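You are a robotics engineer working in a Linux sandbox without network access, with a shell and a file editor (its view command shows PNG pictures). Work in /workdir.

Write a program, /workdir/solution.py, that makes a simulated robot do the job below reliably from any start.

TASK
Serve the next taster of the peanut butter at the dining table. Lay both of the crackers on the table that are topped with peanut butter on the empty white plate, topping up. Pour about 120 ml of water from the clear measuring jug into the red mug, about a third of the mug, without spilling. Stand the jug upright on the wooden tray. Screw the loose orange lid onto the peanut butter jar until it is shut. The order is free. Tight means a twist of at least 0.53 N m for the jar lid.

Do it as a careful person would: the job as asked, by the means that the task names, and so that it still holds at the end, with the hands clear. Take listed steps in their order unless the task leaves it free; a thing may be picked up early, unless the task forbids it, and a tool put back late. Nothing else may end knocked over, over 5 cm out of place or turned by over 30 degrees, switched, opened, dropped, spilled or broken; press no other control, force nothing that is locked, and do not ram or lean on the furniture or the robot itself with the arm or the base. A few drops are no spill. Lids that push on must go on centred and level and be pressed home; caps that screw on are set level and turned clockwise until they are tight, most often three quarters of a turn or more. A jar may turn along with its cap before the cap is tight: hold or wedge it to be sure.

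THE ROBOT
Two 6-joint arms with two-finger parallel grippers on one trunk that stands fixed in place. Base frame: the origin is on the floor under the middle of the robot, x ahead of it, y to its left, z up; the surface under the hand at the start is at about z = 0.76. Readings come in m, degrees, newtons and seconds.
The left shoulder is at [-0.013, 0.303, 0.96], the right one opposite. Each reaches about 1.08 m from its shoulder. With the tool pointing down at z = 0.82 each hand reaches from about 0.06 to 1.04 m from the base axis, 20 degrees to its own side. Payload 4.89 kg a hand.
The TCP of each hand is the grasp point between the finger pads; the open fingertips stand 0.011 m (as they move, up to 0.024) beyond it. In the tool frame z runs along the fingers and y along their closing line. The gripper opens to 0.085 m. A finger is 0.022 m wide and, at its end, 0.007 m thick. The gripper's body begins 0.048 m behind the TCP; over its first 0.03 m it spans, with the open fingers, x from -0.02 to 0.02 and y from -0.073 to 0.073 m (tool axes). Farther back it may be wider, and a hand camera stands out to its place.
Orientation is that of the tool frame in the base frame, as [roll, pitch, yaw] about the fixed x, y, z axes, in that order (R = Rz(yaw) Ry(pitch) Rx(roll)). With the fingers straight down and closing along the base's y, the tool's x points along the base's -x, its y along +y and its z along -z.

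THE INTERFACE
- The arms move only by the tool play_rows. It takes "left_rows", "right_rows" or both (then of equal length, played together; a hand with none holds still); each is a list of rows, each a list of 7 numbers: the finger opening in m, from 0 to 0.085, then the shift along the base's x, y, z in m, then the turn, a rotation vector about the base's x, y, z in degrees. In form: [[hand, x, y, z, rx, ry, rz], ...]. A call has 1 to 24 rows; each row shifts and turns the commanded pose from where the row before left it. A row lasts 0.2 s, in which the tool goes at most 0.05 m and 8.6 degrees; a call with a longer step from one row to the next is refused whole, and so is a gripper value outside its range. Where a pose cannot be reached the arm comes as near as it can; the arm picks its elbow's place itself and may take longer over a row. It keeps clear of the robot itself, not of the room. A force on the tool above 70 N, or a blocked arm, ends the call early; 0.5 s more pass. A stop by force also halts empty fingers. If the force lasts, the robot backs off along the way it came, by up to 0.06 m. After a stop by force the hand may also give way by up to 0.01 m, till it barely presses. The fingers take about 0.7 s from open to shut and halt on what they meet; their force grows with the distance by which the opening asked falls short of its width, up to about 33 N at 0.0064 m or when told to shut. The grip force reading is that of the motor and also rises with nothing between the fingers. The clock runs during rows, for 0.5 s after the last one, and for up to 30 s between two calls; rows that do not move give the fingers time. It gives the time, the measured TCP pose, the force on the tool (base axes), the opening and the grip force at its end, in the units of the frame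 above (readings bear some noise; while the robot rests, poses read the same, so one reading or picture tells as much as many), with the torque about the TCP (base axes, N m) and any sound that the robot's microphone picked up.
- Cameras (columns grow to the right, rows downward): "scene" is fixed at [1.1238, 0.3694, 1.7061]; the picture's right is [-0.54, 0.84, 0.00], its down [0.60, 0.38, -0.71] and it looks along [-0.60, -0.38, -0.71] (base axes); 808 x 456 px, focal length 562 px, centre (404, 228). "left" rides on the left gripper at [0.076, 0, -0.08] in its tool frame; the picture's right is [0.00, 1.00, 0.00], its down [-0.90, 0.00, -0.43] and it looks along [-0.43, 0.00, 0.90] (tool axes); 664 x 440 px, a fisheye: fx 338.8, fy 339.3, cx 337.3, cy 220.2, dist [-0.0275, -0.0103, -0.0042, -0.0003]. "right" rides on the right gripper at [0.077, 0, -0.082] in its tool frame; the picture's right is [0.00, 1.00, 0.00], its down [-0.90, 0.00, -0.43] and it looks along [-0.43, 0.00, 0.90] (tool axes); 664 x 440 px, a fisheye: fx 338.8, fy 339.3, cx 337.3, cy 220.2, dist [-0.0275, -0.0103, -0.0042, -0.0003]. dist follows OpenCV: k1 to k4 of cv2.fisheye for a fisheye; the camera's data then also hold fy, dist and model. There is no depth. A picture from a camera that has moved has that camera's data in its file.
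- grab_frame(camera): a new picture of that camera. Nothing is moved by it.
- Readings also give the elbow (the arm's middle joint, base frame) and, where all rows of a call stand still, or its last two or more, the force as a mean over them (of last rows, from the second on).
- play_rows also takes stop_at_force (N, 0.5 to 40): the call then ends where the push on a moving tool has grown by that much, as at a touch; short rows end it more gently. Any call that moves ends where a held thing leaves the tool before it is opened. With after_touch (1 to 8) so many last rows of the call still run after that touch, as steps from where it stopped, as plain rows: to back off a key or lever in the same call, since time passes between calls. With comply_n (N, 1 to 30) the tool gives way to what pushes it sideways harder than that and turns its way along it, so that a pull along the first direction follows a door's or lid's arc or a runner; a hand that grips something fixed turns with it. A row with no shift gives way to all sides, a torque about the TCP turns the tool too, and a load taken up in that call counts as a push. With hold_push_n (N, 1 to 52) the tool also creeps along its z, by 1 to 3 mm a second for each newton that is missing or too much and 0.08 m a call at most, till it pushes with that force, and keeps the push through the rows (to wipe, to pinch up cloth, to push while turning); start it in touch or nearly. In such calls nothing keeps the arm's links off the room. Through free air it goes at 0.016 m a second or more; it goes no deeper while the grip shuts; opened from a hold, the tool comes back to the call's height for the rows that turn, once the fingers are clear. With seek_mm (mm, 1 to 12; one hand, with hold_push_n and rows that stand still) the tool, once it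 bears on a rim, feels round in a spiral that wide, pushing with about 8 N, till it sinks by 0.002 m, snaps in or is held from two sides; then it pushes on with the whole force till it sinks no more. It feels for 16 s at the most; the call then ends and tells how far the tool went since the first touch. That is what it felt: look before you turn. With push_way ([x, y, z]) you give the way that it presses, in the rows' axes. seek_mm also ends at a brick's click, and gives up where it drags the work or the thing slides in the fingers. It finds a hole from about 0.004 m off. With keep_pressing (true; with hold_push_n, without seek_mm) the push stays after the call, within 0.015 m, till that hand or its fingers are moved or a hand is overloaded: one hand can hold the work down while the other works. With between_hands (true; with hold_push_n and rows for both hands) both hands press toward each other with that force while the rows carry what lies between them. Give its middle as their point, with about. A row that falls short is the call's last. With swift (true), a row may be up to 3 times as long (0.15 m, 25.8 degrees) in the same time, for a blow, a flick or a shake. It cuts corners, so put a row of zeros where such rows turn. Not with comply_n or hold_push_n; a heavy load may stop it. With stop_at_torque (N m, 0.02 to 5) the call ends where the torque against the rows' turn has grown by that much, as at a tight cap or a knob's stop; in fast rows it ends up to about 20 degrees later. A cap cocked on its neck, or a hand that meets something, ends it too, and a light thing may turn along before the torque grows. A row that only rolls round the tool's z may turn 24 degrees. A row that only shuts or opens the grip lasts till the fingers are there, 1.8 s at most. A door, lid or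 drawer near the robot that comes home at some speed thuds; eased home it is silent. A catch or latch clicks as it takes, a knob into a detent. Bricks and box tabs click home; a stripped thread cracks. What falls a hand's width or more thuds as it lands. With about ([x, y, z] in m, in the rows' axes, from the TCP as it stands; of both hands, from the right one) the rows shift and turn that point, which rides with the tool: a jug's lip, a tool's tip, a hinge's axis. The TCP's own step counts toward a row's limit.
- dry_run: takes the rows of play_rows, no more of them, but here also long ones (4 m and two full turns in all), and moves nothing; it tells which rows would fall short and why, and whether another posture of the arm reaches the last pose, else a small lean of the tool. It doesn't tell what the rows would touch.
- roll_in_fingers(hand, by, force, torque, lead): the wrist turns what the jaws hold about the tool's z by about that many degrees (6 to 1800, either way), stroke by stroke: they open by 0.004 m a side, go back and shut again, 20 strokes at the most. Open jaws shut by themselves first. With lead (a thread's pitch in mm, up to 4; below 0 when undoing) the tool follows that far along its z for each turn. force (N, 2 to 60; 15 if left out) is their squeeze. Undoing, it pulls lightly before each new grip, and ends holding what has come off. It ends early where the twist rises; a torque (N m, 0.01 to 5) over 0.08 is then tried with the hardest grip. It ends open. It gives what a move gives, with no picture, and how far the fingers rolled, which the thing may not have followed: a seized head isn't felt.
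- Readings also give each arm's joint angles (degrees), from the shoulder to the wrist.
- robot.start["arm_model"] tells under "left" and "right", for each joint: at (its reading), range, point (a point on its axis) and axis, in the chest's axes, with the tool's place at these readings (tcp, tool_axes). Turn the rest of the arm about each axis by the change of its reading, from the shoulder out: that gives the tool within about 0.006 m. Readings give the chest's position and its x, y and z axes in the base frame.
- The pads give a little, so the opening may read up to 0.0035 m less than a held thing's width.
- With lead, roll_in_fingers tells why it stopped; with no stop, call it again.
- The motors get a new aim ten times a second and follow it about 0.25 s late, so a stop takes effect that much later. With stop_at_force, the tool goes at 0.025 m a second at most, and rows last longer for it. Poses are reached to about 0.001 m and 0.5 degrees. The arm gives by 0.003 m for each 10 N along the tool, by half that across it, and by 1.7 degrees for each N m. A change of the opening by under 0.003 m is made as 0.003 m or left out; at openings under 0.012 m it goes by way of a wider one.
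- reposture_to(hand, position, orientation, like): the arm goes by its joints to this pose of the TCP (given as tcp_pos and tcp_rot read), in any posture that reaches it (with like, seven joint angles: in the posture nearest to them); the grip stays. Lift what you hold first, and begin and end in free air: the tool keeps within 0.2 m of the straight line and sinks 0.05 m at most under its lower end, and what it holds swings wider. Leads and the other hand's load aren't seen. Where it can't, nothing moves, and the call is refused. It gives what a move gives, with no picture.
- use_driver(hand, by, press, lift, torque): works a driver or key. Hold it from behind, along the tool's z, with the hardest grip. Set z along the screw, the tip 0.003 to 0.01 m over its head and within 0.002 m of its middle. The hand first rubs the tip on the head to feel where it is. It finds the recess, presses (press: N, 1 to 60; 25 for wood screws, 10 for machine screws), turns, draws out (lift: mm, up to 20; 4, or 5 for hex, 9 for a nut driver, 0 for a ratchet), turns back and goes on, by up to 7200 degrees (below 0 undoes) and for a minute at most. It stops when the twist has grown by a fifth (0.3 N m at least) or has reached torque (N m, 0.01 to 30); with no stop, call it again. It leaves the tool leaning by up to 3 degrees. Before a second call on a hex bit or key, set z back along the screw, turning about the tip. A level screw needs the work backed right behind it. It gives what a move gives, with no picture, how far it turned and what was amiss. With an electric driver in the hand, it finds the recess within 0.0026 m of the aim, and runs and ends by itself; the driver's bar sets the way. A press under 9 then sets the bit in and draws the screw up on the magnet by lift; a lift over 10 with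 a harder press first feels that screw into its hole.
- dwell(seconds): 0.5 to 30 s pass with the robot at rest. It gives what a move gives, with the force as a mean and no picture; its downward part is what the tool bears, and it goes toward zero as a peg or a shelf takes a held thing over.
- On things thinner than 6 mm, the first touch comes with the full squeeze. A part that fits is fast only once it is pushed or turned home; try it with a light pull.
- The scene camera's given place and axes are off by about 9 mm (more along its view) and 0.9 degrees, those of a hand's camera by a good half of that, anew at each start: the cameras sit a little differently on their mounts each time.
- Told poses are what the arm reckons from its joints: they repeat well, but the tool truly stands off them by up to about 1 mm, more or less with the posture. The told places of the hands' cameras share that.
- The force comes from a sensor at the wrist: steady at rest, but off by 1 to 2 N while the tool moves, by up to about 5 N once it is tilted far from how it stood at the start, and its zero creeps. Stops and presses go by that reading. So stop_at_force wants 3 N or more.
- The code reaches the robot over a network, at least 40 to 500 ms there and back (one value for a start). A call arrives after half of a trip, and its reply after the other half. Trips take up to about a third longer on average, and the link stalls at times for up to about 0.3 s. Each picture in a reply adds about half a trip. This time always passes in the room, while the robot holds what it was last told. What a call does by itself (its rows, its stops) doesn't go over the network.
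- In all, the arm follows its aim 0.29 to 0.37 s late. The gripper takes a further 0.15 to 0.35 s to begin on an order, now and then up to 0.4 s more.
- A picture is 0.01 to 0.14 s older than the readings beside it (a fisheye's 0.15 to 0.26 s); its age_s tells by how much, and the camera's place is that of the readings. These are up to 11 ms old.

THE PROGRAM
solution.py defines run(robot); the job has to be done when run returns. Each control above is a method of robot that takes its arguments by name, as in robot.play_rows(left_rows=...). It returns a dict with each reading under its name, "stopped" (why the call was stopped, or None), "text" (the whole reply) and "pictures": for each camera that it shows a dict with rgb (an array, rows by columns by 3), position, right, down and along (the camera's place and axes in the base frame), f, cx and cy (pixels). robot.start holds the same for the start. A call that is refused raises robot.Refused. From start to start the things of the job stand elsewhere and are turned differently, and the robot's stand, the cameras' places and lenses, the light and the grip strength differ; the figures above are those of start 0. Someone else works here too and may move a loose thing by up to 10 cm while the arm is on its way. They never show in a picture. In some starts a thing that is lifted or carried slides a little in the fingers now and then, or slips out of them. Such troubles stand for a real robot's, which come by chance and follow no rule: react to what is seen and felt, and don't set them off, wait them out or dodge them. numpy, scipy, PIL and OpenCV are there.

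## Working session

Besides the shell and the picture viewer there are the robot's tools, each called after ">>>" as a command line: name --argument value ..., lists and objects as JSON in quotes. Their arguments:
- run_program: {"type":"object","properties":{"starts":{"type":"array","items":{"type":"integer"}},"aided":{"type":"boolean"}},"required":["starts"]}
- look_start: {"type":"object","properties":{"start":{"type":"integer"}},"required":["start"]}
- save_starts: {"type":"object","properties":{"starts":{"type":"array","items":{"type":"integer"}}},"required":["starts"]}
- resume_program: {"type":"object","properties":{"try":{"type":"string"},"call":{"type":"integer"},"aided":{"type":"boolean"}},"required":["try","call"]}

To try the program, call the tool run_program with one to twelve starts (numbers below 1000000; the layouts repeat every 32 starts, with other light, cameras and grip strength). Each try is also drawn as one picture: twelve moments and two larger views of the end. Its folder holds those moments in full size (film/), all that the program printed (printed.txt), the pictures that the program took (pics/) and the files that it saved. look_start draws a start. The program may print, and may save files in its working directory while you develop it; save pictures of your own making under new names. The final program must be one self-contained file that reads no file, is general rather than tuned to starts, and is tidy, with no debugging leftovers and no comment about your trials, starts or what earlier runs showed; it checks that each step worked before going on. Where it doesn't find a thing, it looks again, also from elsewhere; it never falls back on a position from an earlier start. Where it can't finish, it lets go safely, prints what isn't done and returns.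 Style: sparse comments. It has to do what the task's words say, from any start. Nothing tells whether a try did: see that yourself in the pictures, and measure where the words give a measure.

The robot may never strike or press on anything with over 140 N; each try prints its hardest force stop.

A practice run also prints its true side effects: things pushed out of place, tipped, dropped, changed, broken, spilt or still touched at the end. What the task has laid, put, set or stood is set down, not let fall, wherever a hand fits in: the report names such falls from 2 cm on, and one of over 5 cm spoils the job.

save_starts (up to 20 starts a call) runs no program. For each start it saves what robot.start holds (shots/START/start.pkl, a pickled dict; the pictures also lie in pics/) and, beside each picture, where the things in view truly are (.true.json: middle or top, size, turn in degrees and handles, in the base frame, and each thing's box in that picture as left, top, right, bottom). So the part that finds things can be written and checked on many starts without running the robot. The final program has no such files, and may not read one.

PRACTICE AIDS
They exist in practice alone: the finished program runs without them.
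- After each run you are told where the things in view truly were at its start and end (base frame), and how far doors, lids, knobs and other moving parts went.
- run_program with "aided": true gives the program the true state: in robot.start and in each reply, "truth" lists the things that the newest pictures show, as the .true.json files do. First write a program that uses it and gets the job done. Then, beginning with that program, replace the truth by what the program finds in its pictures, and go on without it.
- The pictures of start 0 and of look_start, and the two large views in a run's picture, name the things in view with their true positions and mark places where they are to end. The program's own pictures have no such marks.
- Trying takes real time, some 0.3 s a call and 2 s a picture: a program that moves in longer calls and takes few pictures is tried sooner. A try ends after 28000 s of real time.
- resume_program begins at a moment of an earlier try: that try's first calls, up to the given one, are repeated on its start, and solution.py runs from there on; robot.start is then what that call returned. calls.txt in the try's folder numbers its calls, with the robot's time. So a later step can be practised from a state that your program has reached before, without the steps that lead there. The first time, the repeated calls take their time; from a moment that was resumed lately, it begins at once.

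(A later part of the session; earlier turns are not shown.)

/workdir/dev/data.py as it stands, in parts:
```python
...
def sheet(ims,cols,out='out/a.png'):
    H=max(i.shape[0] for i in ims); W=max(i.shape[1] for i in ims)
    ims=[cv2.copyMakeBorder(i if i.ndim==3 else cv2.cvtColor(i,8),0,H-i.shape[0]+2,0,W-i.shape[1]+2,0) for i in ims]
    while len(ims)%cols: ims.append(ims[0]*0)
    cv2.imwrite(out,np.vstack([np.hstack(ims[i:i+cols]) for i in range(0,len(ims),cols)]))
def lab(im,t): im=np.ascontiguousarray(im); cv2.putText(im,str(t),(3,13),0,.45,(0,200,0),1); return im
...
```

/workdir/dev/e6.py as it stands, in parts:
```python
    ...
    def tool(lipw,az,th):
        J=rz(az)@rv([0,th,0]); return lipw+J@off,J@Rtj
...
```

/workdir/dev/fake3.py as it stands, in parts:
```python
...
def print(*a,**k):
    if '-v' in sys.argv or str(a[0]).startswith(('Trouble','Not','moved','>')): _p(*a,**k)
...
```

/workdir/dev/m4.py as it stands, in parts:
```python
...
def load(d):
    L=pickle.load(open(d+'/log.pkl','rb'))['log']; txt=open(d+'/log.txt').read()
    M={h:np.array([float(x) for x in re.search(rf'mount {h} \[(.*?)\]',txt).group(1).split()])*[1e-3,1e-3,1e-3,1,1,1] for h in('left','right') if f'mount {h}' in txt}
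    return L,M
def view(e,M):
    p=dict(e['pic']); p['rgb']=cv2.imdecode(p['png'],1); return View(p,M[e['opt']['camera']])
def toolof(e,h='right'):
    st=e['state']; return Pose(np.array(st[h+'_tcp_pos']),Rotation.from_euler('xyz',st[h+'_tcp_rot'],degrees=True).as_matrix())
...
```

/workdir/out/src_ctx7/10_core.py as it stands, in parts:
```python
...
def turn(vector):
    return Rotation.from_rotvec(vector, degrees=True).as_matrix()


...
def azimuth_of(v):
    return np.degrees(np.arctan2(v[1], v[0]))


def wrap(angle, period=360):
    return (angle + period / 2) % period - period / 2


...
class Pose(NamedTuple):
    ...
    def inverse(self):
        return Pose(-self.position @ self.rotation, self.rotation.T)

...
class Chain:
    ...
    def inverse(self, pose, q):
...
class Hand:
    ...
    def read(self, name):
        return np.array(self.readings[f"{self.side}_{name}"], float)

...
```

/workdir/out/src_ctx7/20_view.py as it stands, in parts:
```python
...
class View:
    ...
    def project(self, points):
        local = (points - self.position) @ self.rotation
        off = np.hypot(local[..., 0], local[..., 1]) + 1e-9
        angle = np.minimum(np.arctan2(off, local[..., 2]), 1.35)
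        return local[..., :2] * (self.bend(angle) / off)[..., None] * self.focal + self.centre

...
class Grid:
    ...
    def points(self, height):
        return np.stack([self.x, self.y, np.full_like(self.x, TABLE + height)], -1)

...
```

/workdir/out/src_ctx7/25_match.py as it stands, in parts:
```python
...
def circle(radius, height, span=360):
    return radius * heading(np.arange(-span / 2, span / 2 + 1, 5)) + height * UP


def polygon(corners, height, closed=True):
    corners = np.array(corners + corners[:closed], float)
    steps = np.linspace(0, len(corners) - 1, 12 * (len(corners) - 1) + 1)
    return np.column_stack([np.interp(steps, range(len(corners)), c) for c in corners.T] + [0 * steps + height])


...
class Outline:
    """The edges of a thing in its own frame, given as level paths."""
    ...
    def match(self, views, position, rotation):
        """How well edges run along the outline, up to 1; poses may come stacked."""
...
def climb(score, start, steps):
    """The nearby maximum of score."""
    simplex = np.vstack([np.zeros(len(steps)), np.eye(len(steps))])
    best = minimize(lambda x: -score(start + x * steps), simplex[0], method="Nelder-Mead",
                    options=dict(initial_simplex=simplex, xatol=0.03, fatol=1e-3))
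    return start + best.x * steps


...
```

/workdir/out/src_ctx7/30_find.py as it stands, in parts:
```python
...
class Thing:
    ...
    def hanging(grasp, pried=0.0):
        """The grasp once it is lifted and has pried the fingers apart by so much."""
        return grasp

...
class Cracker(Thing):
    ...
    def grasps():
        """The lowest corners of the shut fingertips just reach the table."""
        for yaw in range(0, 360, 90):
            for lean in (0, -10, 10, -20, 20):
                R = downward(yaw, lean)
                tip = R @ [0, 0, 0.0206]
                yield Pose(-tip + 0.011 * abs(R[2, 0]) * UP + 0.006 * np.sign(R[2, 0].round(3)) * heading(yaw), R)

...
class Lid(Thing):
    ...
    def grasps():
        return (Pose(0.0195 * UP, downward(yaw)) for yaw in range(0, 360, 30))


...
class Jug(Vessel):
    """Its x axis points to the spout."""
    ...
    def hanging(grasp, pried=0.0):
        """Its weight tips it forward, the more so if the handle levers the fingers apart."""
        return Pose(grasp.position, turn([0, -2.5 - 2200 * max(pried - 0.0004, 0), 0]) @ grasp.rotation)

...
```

```bash
cd /workdir && cat > /tmp/b.py <<'E'
exec(open('/workdir/dev/m4.py').read().split("if __name__")[0])
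ims=[]
for d,ns in (('runs/022_start5',(122,128,210)),('runs/022_start7',(35,41)),('runs/017_start3',(64,)),('runs/017_start6',(65,)),('runs/022_start3',(191,216))):
    L,M=load(d)
    for e in L:
        if e['n'] in ns and 'pic' in e:
            v=view(e,M); t=[t for t in e['truth'] if t['name']=='measuring jug'][0]; tool=toolof(e)
            ims.append(lab(v.rgb[...,::-1],f"{d[-10:]} {e['n']} tilt {t['tilt']}")); print(e['n'],tool.position,((np.array(t['centre'])-tool.position)@tool.rotation*1e3).round(1),t)
sheet(ims,3)
E
python3 /tmp/b.py
```

```text
122 [ 0.3759 -0.1473  0.8928] [-32.7 -79.4  10.7] {'name': 'measuring jug', 'centre': [0.387, -0.227, 0.861], 'size': [0.173, 0.12, 0.145], 'yaw': 98.0, 'tilt': 1, 'foot_top_z': [0.787, 0.935], 'handles': [[0.377, -0.148, 0.87]]}
128 [ 0.3765 -0.1474  0.8934] [-32.  -79.   12.2] {'name': 'measuring jug', 'centre': [0.386, -0.227, 0.862], 'size': [0.173, 0.12, 0.145], 'yaw': 94.0, 'tilt': 7, 'foot_top_z': [0.781, 0.942], 'handles': [[0.379, -0.147, 0.87]]}
210 [ 0.4216 -0.1356  0.8948] [-46.8 -73.    4.3] {'name': 'measuring jug', 'centre': [0.402, -0.208, 0.851], 'size': [0.173, 0.12, 0.145], 'yaw': 72.0, 'tilt': 8, 'foot_top_z': [0.766, 0.936], 'handles': [[0.426, -0.133, 0.869]]}
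35 [ 0.4251 -0.1563  0.8948] [-33.2  80.   11. ] {'name': 'measuring jug', 'centre': [0.344, -0.151, 0.863], 'size': [0.173, 0.12, 0.145], 'yaw': -3.0, 'tilt': 0, 'foot_top_z': [0.79, 0.936], 'handles': [[0.424, -0.155, 0.87]]}
41 [ 0.4249 -0.1565  0.8958] [-33.4  80.    7.5] {'name': 'measuring jug', 'centre': [0.344, -0.148, 0.865], 'size': [0.173, 0.12, 0.145], 'yaw': -2.0, 'tilt': 5, 'foot_top_z': [0.787, 0.942], 'handles': [[0.424, -0.152, 0.872]]}
64 [ 0.3968 -0.1764  0.9613] [-35.7 -79.6  17. ] {'name': 'measuring jug', 'centre': [0.358, -0.156, 0.884], 'size': [0.173, 0.12, 0.145], 'yaw': -8.0, 'tilt': 38, 'foot_top_z': [0.773, 0.995], 'handles': [[0.417, -0.165, 0.939]]}
65 [ 0.3959 -0.172   0.9623] [-35.5 -79.1  16.5] {'name': 'measuring jug', 'centre': [0.355, -0.155, 0.886], 'size': [0.173, 0.12, 0.145], 'yaw': -4.0, 'tilt': 37, 'foot_top_z': [0.773, 0.998], 'handles': [[0.414, -0.159, 0.94]]}
191 [ 0.3448 -0.2476  0.8946] [-36.8  79.1   8.4] {'name': 'measuring jug', 'centre': [0.336, -0.168, 0.859], 'size': [0.173, 0.12, 0.145], 'yaw': -81.0, 'tilt': 5, 'foot_top_z': [0.78, 0.938], 'handles': [[0.347, -0.247, 0.868]]}
216 [ 0.3376 -0.2484  0.8946] [-36.4  79.2   4.8] {'name': 'measuring jug', 'centre': [0.332, -0.168, 0.861], 'size': [0.173, 0.12, 0.145], 'yaw': -89.0, 'tilt': 4, 'foot_top_z': [0.784, 0.939], 'handles': [[0.334, -0.248, 0.87]]}
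```

View /workdir/out/a.png

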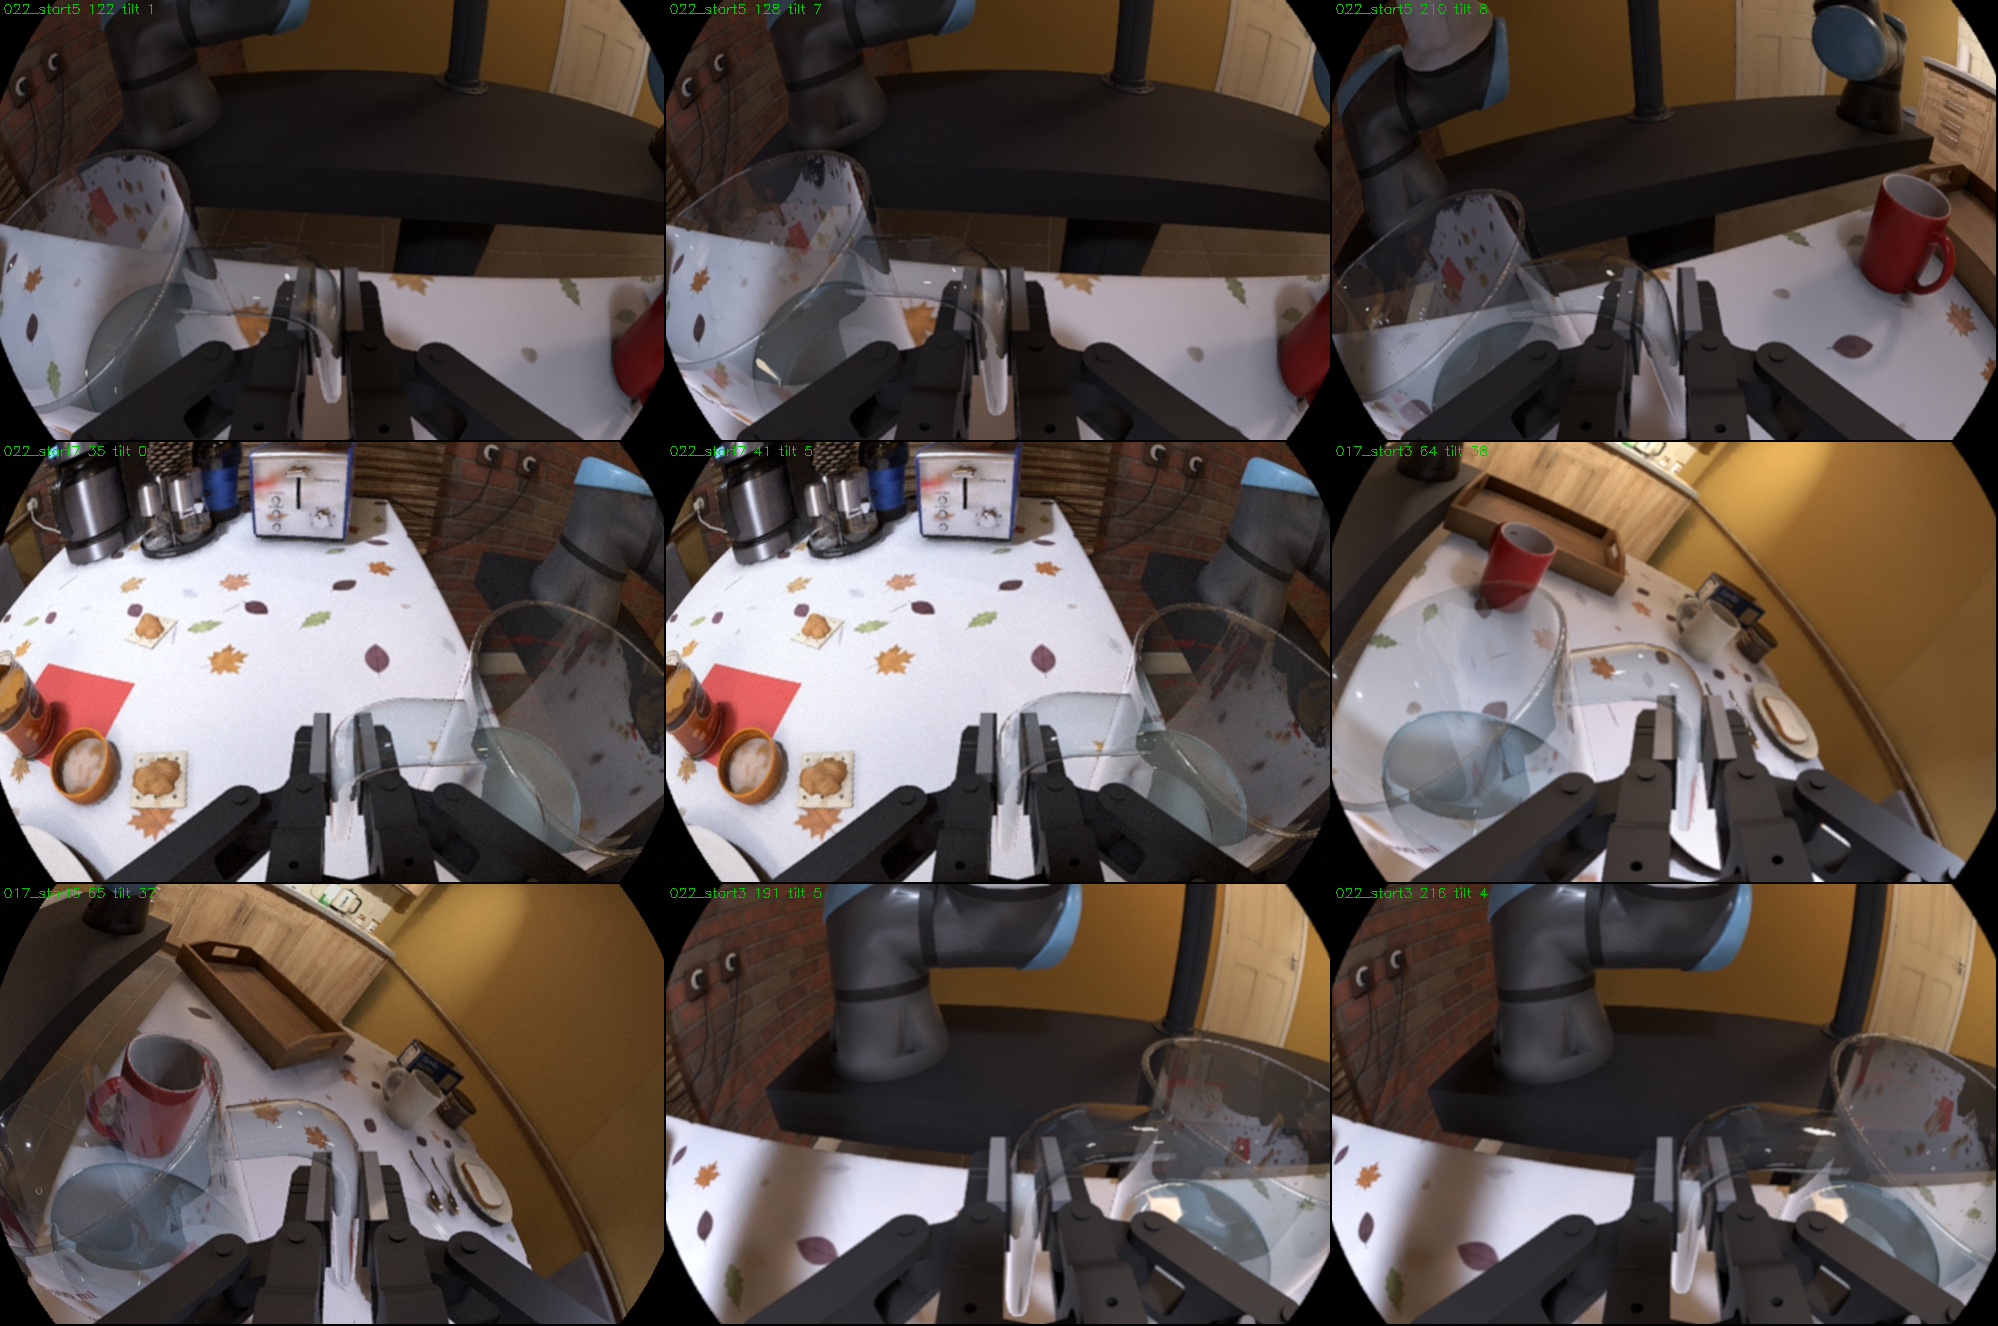

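```bash
cd /workdir && cat > /tmp/b.py <<'E'
exec(open('/workdir/dev/m4.py').read().split("if __name__")[0])
ims=[]
for d,ns in (('runs/026_start3',(77,81,91)),('runs/026_start2',(76,80,90)),('runs/026_start14',(78,82,92))):
    L,M=load(d)
    for e in L:
        if e['n'] in ns and 'pic' in e:
            v=view(e,M); t=[t for t in e['truth'] if t['name']=='measuring jug'][0]; tool=toolof(e)
            side=-90 if ((np.array(t['centre'])-tool.position)@tool.rotation)[1]<0 else 90
            g=[g for g in Jug.grasps() if (g.inverse.position[1]<0)==(side<0)][0]; P=tool@Jug.hanging(g).inverse
            im=np.ascontiguousarray(v.rgb[...,::-1])
            for u in v.project(Jug.outline.points[::2]@P.rotation.T+P.position): cv2.circle(im,(int(u[0]),int(u[1])),1,(0,255,0),-1)
            ims.append(lab(im,f"{d[-10:]} {e['n']} tilt {t['tilt']}"))
sheet(ims,3)
E
python3 /tmp/b.py
```

```text
(no output)
```

View /workdir/out/a.png

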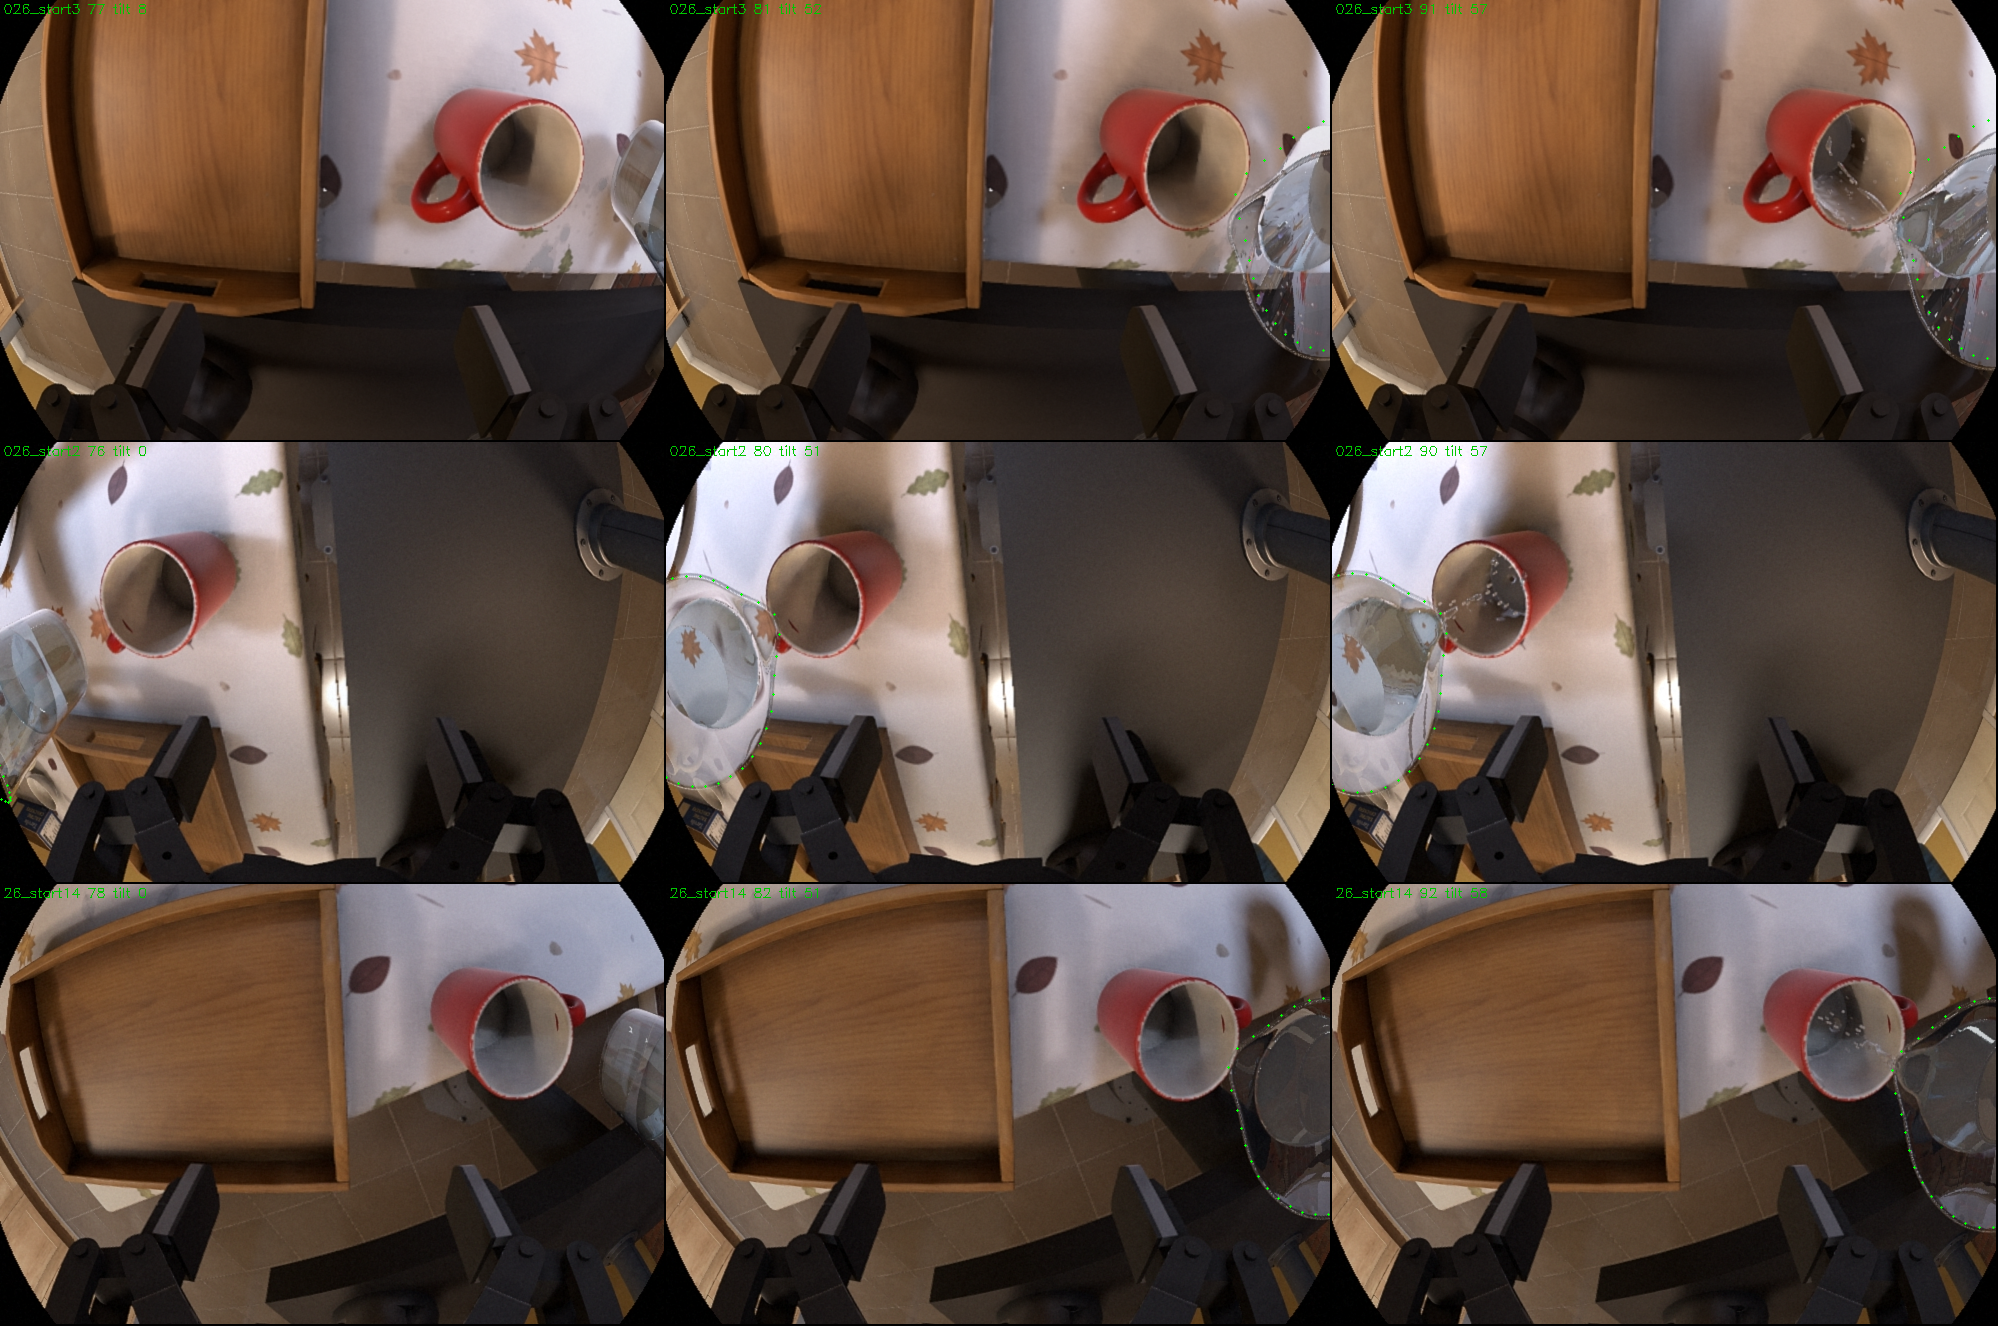

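```bash
cd /workdir && cat > dev/j1.py <<'E'
exec(open('/workdir/dev/m4.py').read().split("if __name__")[0])
import copy
def soft(v,s):
    v=copy.copy(v); t=v.edges; v.edges=cv2.GaussianBlur(t/(t[...,:1]+t[...,2:]+1),(0,0),s); return v
def nominal(e):
    t=[t for t in e['truth'] if t['name']=='measuring jug'][0]; tool=toolof(e); c=(np.array(t['centre'])-tool.position)@tool.rotation
    g=[g for g in Jug.grasps() if (g.inverse.position[1]<0)==(c[1]<0)][0]
    return t,tool,Jug.hanging(g).inverse
RIM=Outline(circle(0.0585 + Jug.spout[:, None], 0.146),*(polygon([(-0.064, y), (-0.087, y)], 0.135, closed=False) for y in (-0.0112, 0.0112)))
def slid(x,tool,held):
    R=turn(x[2:].T); p=np.stack([x[0],0*x[0],x[1]],-1)/1000
    return tool.position+(p+R@held.position)@tool.rotation.T, tool.rotation@R@held.rotation
B=np.array([10,14,6,16,14.])
def fit(views,tool,held,O=RIM,seed=0,pop=25,it=40,s=3):
    sv=[soft(v,s) for v in views]
    f=lambda x,V:O.match(V,*slid(x,tool,held))-REG*np.linalg.norm((x.T/B).T,axis=0)
    x=differential_evolution(lambda x:-f(x,sv),list(zip(-B,B)),popsize=pop,maxiter=it,polish=False,seed=seed,vectorized=True,updating='deferred',tol=0).x
    x0=x; x=climb(lambda x:f(x,views),x,np.ones(5)*.7)
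    return x,f(x0,sv),O.match(views,*slid(x,tool,held))
REG=.02
def draw(v,p,R,O=RIM):
    im=np.ascontiguousarray(v.rgb[...,::-1])
    for u in v.project(O.points[::2]@R.T+p): cv2.circle(im,(int(round(u[0])),int(round(u[1]))),1,(0,255,0),-1)
    return im
def desc(x,tool,held,t):
    p,R=slid(x,tool,held); c=p+R@[-.015,0,.0725]; h=p+R@[-.0955,0,.08]
    return f"x {x.round(1)} tilt {np.degrees(np.arccos(R[2,2])):.1f}/{t['tilt']} dyaw {wrap(azimuth_of(R[:,0])-180-t['yaw']):.1f} dc {((c-t['centre'])@R*1e3).round(1)} dh {((h-t['handles'][0])@R*1e3).round(1)}"
if 'j1' in sys.argv[0]:
  ims=[]
  for d,ns in (('runs/022_start5',(122,128,210)),('runs/022_start7',(35,41)),('runs/017_start3',(64,)),('runs/017_start6',(65,)),('runs/022_start3',(191,216))):
    L,M=load(d)
    for e in L:
        if e['n'] in ns and 'pic' in e:
            v=view(e,M); t,tool,held=nominal(e)
            for seed in range(2):
                t0=time.time(); x,a,b=fit([v],tool,held,seed=seed); print(d[-10:],e['n'],f'{a:.2f} {b:.2f}',desc(x,tool,held,t),round(time.time()-t0,2))
            ims.append(lab(draw(v,*slid(x,tool,held)),e['n']))
  sheet(ims,3)
E
python3 dev/j1.py
```

```text
022_start5 122 0.29 0.70 x [-0.3  0.2 -0.1  0.8  1. ] tilt 0.7/1 dyaw -1.4 dc [ 1.2 -1.3 -1.4] dh [ 0.3 -0.4 -3.2] 0.26
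022_start5 122 0.29 0.70 x [-0.3  0.2  0.2  0.8  1.1] tilt 0.7/1 dyaw -1.1 dc [ 1.3 -1.  -1.2] dh [ 0.3 -0.4 -3.2] 0.19
022_start5 128 0.30 0.76 x [ 0.8  0.5 -4.9 -5.5  1.4] tilt 6.1/7 dyaw -1.7 dc [ 1.  -2.9 -2.2] dh [ 0.9  0.2 -1.5] 0.27
022_start5 128 0.30 0.76 x [ 1.3 -0.3 -4.8 -5.1  1.2] tilt 5.7/7 dyaw -1.6 dc [ 0.8 -2.4 -1.8] dh [ 0.7  0.7 -0.8] 0.18
022_start5 210 0.27 0.70 x [ -1.5   6.4   1.7 -12.2  -7.2] tilt 7.1/8 dyaw 3.4 dc [ 2.  -2.8 -0.6] dh [ 1.7 -7.6 -1.8] 0.27
022_start5 210 0.27 0.70 x [ -1.5   6.6   1.6 -11.4  -7.4] tilt 7.1/8 dyaw 3.2 dc [ 1.8 -3.7 -1.1] dh [ 1.6 -8.1 -1.9] 0.18
022_start7 35 0.24 0.54 x [-0.5 -0.2  0.2 -0.5 -0.8] tilt 0.6/0 dyaw 0.4 dc [ 0.5  0.1 -1.2] dh [ 0.  -0.3 -1.2] 0.24
022_start7 35 0.24 0.56 x [-0.6 -2.1 -1.3 -0.6 -0.5] tilt 0.9/0 dyaw -1.1 dc [ 0.7 -3.9 -0.3] dh [ 0.2 -2.1 -0.7] 0.17
022_start7 41 0.27 0.63 x [-1.4  1.   0.8 -4.5 -1.1] tilt 4.6/5 dyaw 0.1 dc [ 0.6  2.8 -3. ] dh [ 0.2  2.2 -3.2] 0.24
022_start7 41 0.27 0.63 x [-1.3  0.7  0.8 -4.7 -1.1] tilt 4.9/5 dyaw 0.0 dc [ 0.7  2.4 -2.8] dh [ 0.2  1.8 -3. ] 0.17
017_start3 64 0.27 0.70 x [ 0.4 13.4  3.8 -6.  -1. ] tilt 38.1/38 dyaw -1.2 dc [ 0.3  1.2 -0.6] dh [0.7 1.8 0.5] 0.23
017_start3 64 0.27 0.70 x [ 0.8 12.8  5.8 -6.9 -1.3] tilt 37.8/38 dyaw 1.4 dc [0.6 5.  0.4] dh [0.9 2.7 1. ] 0.17
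017_start6 65 0.28 0.68 x [ 3.4 10.3  2.3 -7.7 -2.3] tilt 39.1/37 dyaw -1.9 dc [-0.2  2.7  0.4] dh [-0.8  4.8  3.3] 0.23
017_start6 65 0.28 0.69 x [ 3.2 10.8  2.4 -7.8 -2.3] tilt 39.0/37 dyaw -1.8 dc [-0.1  2.4  0.2] dh [-0.7  4.4  3. ] 0.17
022_start3 191 0.30 0.76 x [ -2.9   7.    1.9 -13.3  -0.8] tilt 3.6/5 dyaw -2.1 dc [ 1.3  4.3 -2.3] dh [ 0.7  6.3 -2.6] 0.23
022_start3 191 0.30 0.76 x [ -2.8   7.    1.9 -13.2  -0.8] tilt 3.6/5 dyaw -2.1 dc [ 1.3  4.5 -2.3] dh [ 0.7  6.3 -2.6] 0.17
022_start3 216 0.30 0.73 x [-0.8  8.5 -3.8 -6.8  1.7] tilt 3.3/4 dyaw 0.2 dc [-0.   5.  -3.5] dh [-0.3  4.9 -3.6] 0.24
022_start3 216 0.30 0.74 x [-1.6 11.3 -4.8 -5.6  1.7] tilt 4.5/4 dyaw -0.7 dc [-0.2  6.9 -4.9] dh [-0.5  7.8 -5.2] 0.18
```

View /workdir/out/a.png

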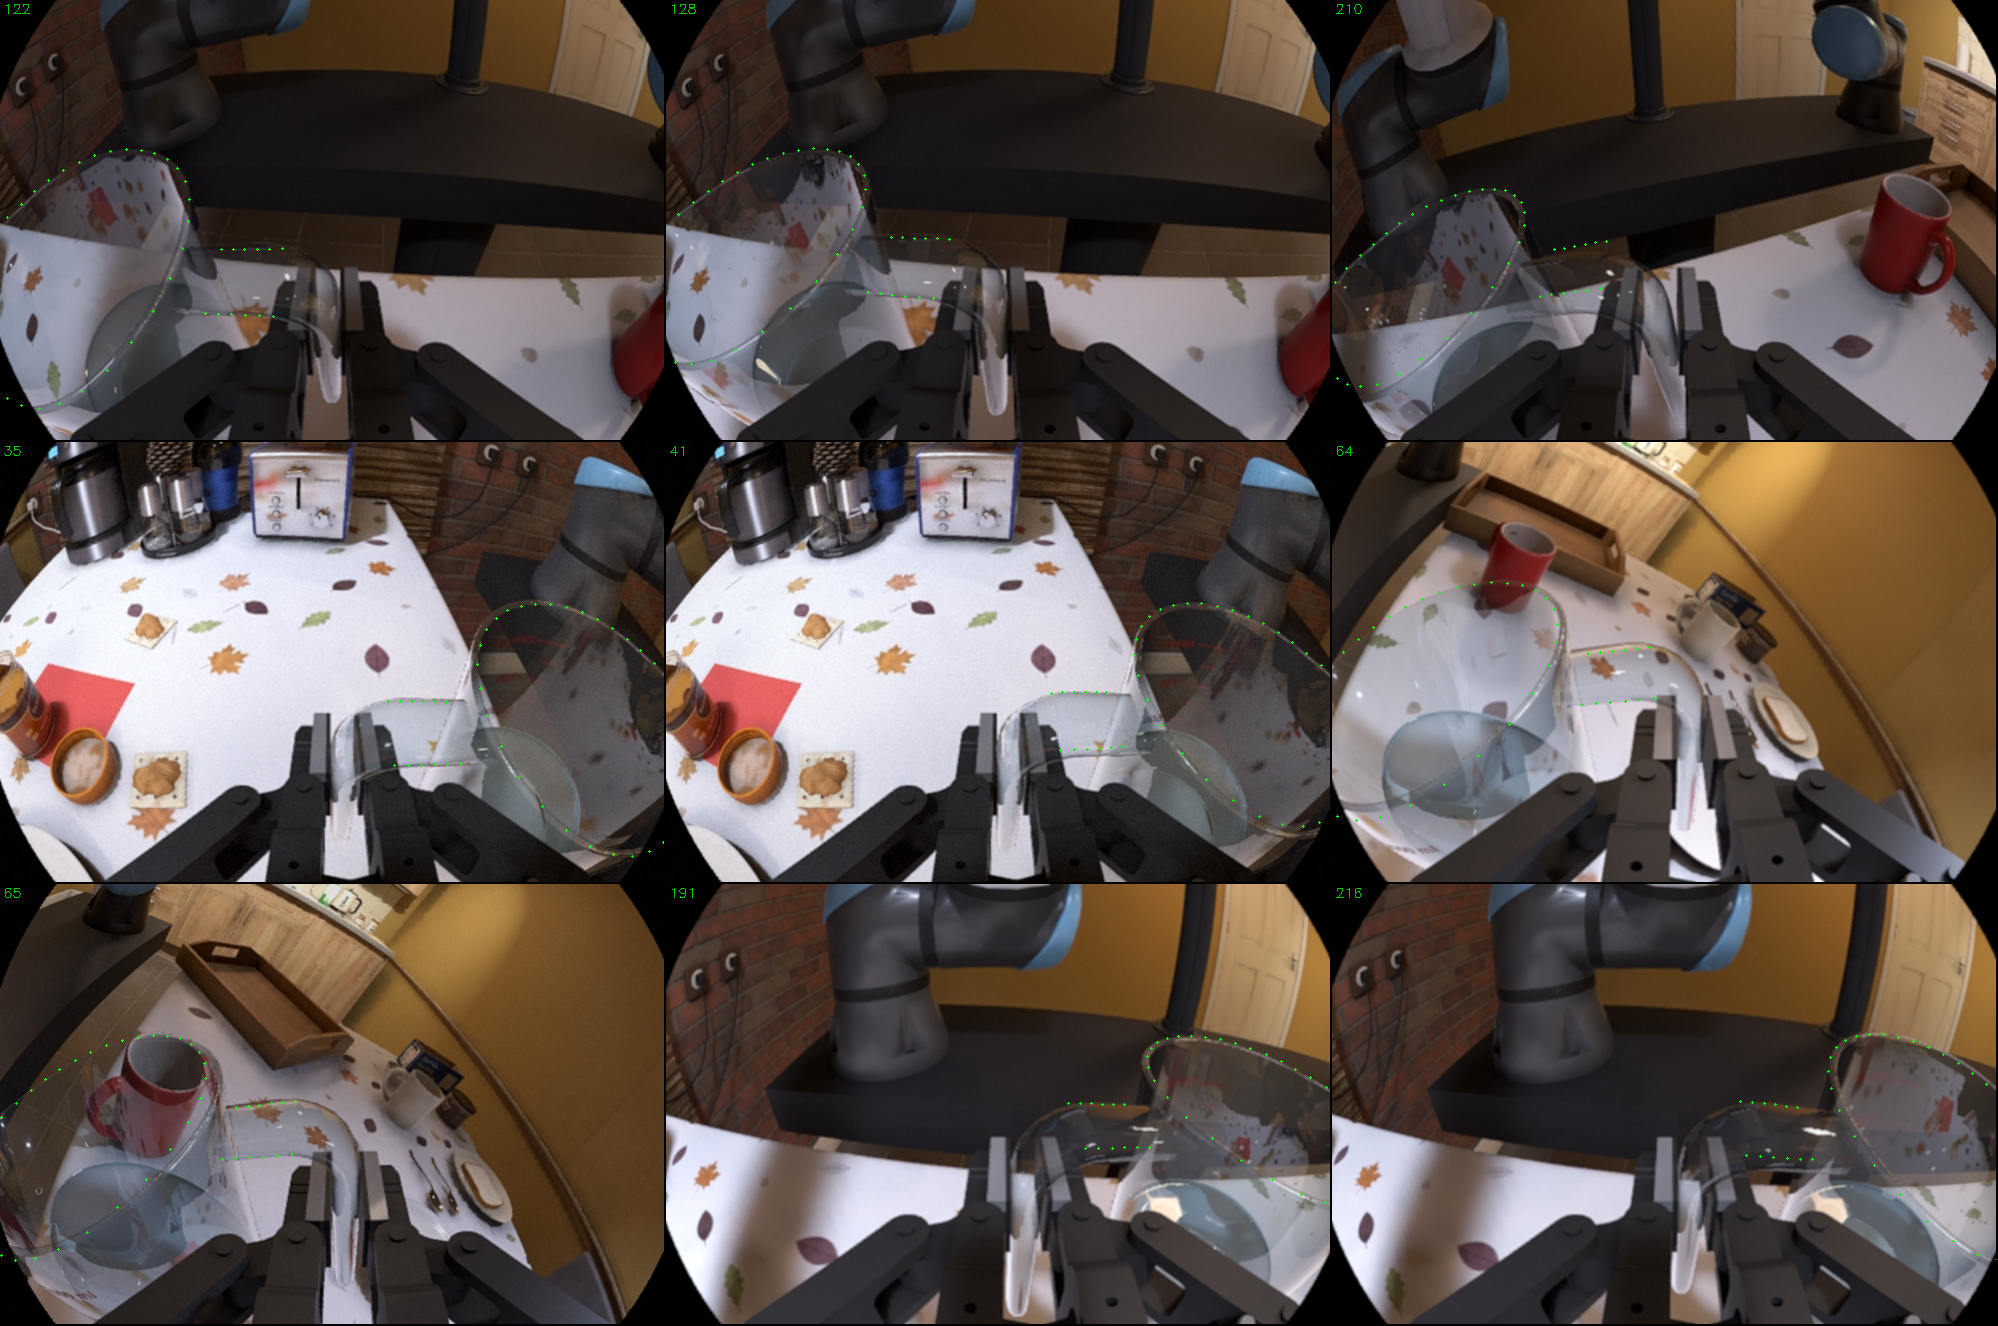

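```bash
cd /workdir && cat > dev/j2.py <<'E'
exec(open('/workdir/dev/j1.py').read().split("if 'j1'")[0])
ims=[]
for d in sorted(glob.glob('runs/026_start*')):
    L,M=load(d); es=[e for e in L if 'pic' in e and 'meter' in e['stack']]
    for e in es[::5] if not d.endswith('t3') else es[::2]:
        v=view(e,M); t,tool,held=nominal(e)
        x,a,b=fit([v],tool,held); p,R=slid(x,tool,held); p0,R0=slid(x*0,tool,held)
        print(d[-10:],e['n'],f'{a:.2f} {b:.2f}',desc(x,tool,held,t),'lip',((p+R@Jug.lip-p0-R0@Jug.lip)@R0*1e3).round(1))
    ims.append(lab(draw(v,p,R),e['n']))
sheet(ims,3)
E
python3 dev/j2.py
```

```text
26_start13 85 0.22 0.58 x [-2.1  0.7  1.8  0.7  2.1] tilt 48.6/51 dyaw -0.6 dc [ 2.   0.6 -0.8] dh [ 0.9  1.9 -3.1] lip [-1.9  3.3  5.3]
26_start13 95 0.20 0.54 x [-4.   1.9  0.1  2.   0.6] tilt 57.1/57 dyaw -3.2 dc [ 0.6 -1.9 -6.7] dh [ 0.3  0.9 -5.9] lip [-0.2  0.3 -2.7]
26_start13 105 0.20 0.53 x [-3.6  0.7 -0.3 -0.3 -0. ] tilt 59.8/59 dyaw -3.2 dc [ 0.2 -0.3 -6.5] dh [-0.5  2.9 -5. ] lip [ 0.2 -0.4 -3.9]
26_start13 115 0.19 0.49 x [-1.1  0.3 -0.3 -2.8 -1.4] tilt 62.2/60 dyaw -1.7 dc [-1.   1.4 -5.7] dh [-1.2  2.7 -2.5] lip [ 1.  -0.8 -5.2]
26_start13 125 0.18 0.48 x [-0.4  1.   0.4 -3.  -1.5] tilt 62.6/61 dyaw -1.0 dc [-0.9  1.7 -5.2] dh [-0.5  2.8 -2.9] lip [ 0.8  0.2 -4.4]
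26_start14 82 0.22 0.55 x [-1.4  5.3 -0.3  1.5  0.6] tilt 52.0/51 dyaw 1.2 dc [ 0.2  3.6 -6.7] dh [ 0.1  2.4 -5. ] lip [ 0.4  2.2 -4.5]
26_start14 92 0.23 0.58 x [ 2.1  5.2 -0.3  0.3  2.5] tilt 60.6/58 dyaw 0.4 dc [-0.6  3.7 -5.3] dh [-1.   3.3 -2.2] lip [ 1.4  2.2 -6.5]
26_start14 102 0.23 0.59 x [ 2.3  4.5 -0.   0.4  2.5] tilt 62.0/59 dyaw 0.6 dc [-1.2  3.4 -4.7] dh [-1.4  2.5 -1.6] lip [ 1.4  2.3 -6.2]
26_start14 112 0.23 0.57 x [2.7 3.7 0.3 1.  2.8] tilt 63.8/61 dyaw 2.0 dc [-1.   3.6 -5. ] dh [-1.7  2.  -0.7] lip [ 1.6  2.1 -6.7]
26_start19 109 0.20 0.51 x [-5.2  0.4 -0.4  1.8 -4.4] tilt 46.9/50 dyaw -4.5 dc [ 2.2  3.6 -2.7] dh [ 2.1  6.9 -7.7] lip [-3.2  0.8  7.4]
26_start19 119 0.19 0.50 x [-7.   1.1  1.7  3.  -2. ] tilt 56.4/57 dyaw -2.7 dc [ 1.2  5.8 -9.1] dh [ 1.4  7.2 -9. ] lip [-0.7  3.7 -3.1]
26_start19 129 0.19 0.51 x [-7.   1.2  1.8  3.5 -1.7] tilt 58.5/58 dyaw -2.9 dc [ 0.7  6.1 -9.5] dh [  1.3   7.8 -10.1] lip [-0.5  3.4 -3.9]
26_start19 139 0.18 0.44 x [0.4 1.3 1.9 0.2 3.3] tilt 64.9/60 dyaw -5.7 dc [-1.8  4.4 -9.3] dh [-1.   9.1 -2.9] lip [  2.2   3.3 -11.1]
026_start2 80 0.19 0.53 x [-2.1  0.5  0.4  7.6  2.3] tilt 49.3/51 dyaw -0.1 dc [ 2.  -7.2 -2.4] dh [ 2.  -4.7 -4.6] lip [-1.6  3.6  4.3]
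026_start2 90 0.19 0.52 x [-9.5  3.9  1.1  4.   3.5] tilt 53.6/57 dyaw 0.5 dc [ 2.8 -4.3 -7.6] dh [  1.5  -3.6 -12.6] lip [-2.4  1.8  0.4]
026_start2 100 0.19 0.50 x [-2.   5.   3.6 -2.5 -0.5] tilt 58.0/58 dyaw 7.5 dc [ 0.7  0.3 -5.5] dh [ 0.2 -6.  -5.5] lip [-0.8  5.  -1. ]
026_start2 110 0.18 0.51 x [-1.5  5.9  2.2  3.1 -1. ] tilt 60.3/60 dyaw 4.9 dc [-0.4 -5.  -7.1] dh [-0.1 -8.2 -5.3] lip [ 0.1  3.8 -4.2]
026_start2 120 0.19 0.48 x [-2.4  2.9  0.8 -1.9 -1.5] tilt 62.4/61 dyaw 3.4 dc [-0.  -0.3 -7.8] dh [ 0.2 -3.6 -5.5] lip [ 0.8  0.8 -6.6]
026_start3 81 0.18 0.47 x [-2.5  5.7  1.5 -8.2 -2.2] tilt 49.7/52 dyaw -1.9 dc [ 1.4  5.4 -3.6] dh [ 1.2  6.9 -5.3] lip [-1.1 15.8 -0.5]
026_start3 85 0.18 0.49 x [-4.   8.6  3.7 -8.6 -0.2] tilt 56.9/56 dyaw 0.5 dc [ 0.8  9.1 -8.7] dh [ 0.3  8.8 -6.8] lip [  0.7  21.8 -11. ]
026_start3 89 0.19 0.54 x [-8.5 16.   2.3 -3.9 -0.2] tilt 56.7/57 dyaw -2.3 dc [  1.   15.7 -15.1] dh [  0.7  16.3 -14.7] lip [  0.9  20.8 -15.4]
026_start3 93 0.19 0.53 x [-2.7 13.3  5.1 -4.5  3.7] tilt 62.8/58 dyaw 0.8 dc [ -1.   16.3 -15.2] dh [-0.5 14.9 -7.7] lip [  2.9  23.9 -22.9]
026_start3 97 0.19 0.54 x [-2.2  9.9  6.1 -4.8  3.5] tilt 64.0/59 dyaw 3.1 dc [ -1.   14.6 -14.5] dh [-1.  11.9 -6.1] lip [  2.7  24.1 -22. ]
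026_start3 101 0.18 0.51 x [-6.9 13.6  1.9 -5.3 -0.8] tilt 58.7/59 dyaw -2.0 dc [  0.6  13.1 -12.1] dh [  0.4  13.8 -11.2] lip [  0.3  19.5 -11.3]
026_start3 105 0.18 0.53 x [-5.3 14.6  2.4 -4.6  0.9] tilt 60.9/60 dyaw -2.9 dc [  0.1  14.5 -13.8] dh [  0.4  15.8 -11.1] lip [  1.4  20.1 -15.2]
026_start3 109 0.19 0.54 x [-0.5 10.7  5.6 -5.4  4.4] tilt 65.7/60 dyaw 1.6 dc [ -2.   15.1 -13.8] dh [-1.9 13.1 -5.2] lip [  3.   23.2 -22.6]
026_start3 113 0.19 0.52 x [-2.9 12.5  3.3 -6.1  2.1] tilt 63.8/61 dyaw -2.3 dc [ -0.3  13.  -12.2] dh [-0.7 14.  -7.2] lip [  2.   20.6 -16.6]
026_start8 84 0.22 0.51 x [ 0.8  1.8  0.7  2.  -0.8] tilt 52.2/51 dyaw -1.6 dc [ 0.1 -1.7 -2.6] dh [-0.7  0.8 -1.6] lip [ 0.3  1.9 -1.4]
026_start8 94 0.18 0.44 x [ 0.4  2.2  0.1  0.7 -1.4] tilt 58.8/57 dyaw -3.2 dc [-1.4 -1.5 -4.8] dh [-0.8  0.8 -2.5] lip [ 0.8 -0.2 -4.1]
026_start8 104 0.18 0.45 x [-1.   1.6  0.6 -1.5 -0.2] tilt 59.3/59 dyaw -3.7 dc [-0.3  0.7 -3.8] dh [ 0.1  2.8 -3.3] lip [ 0.1 -0.3 -1.5]
026_start8 114 0.17 0.41 x [-2.2  2.6  0.8 -0.1  0.5] tilt 60.2/61 dyaw -4.1 dc [ 0.7 -0.8 -4.1] dh [ 0.5  2.  -5.4] lip [-0.4  0.  -0.9]
```

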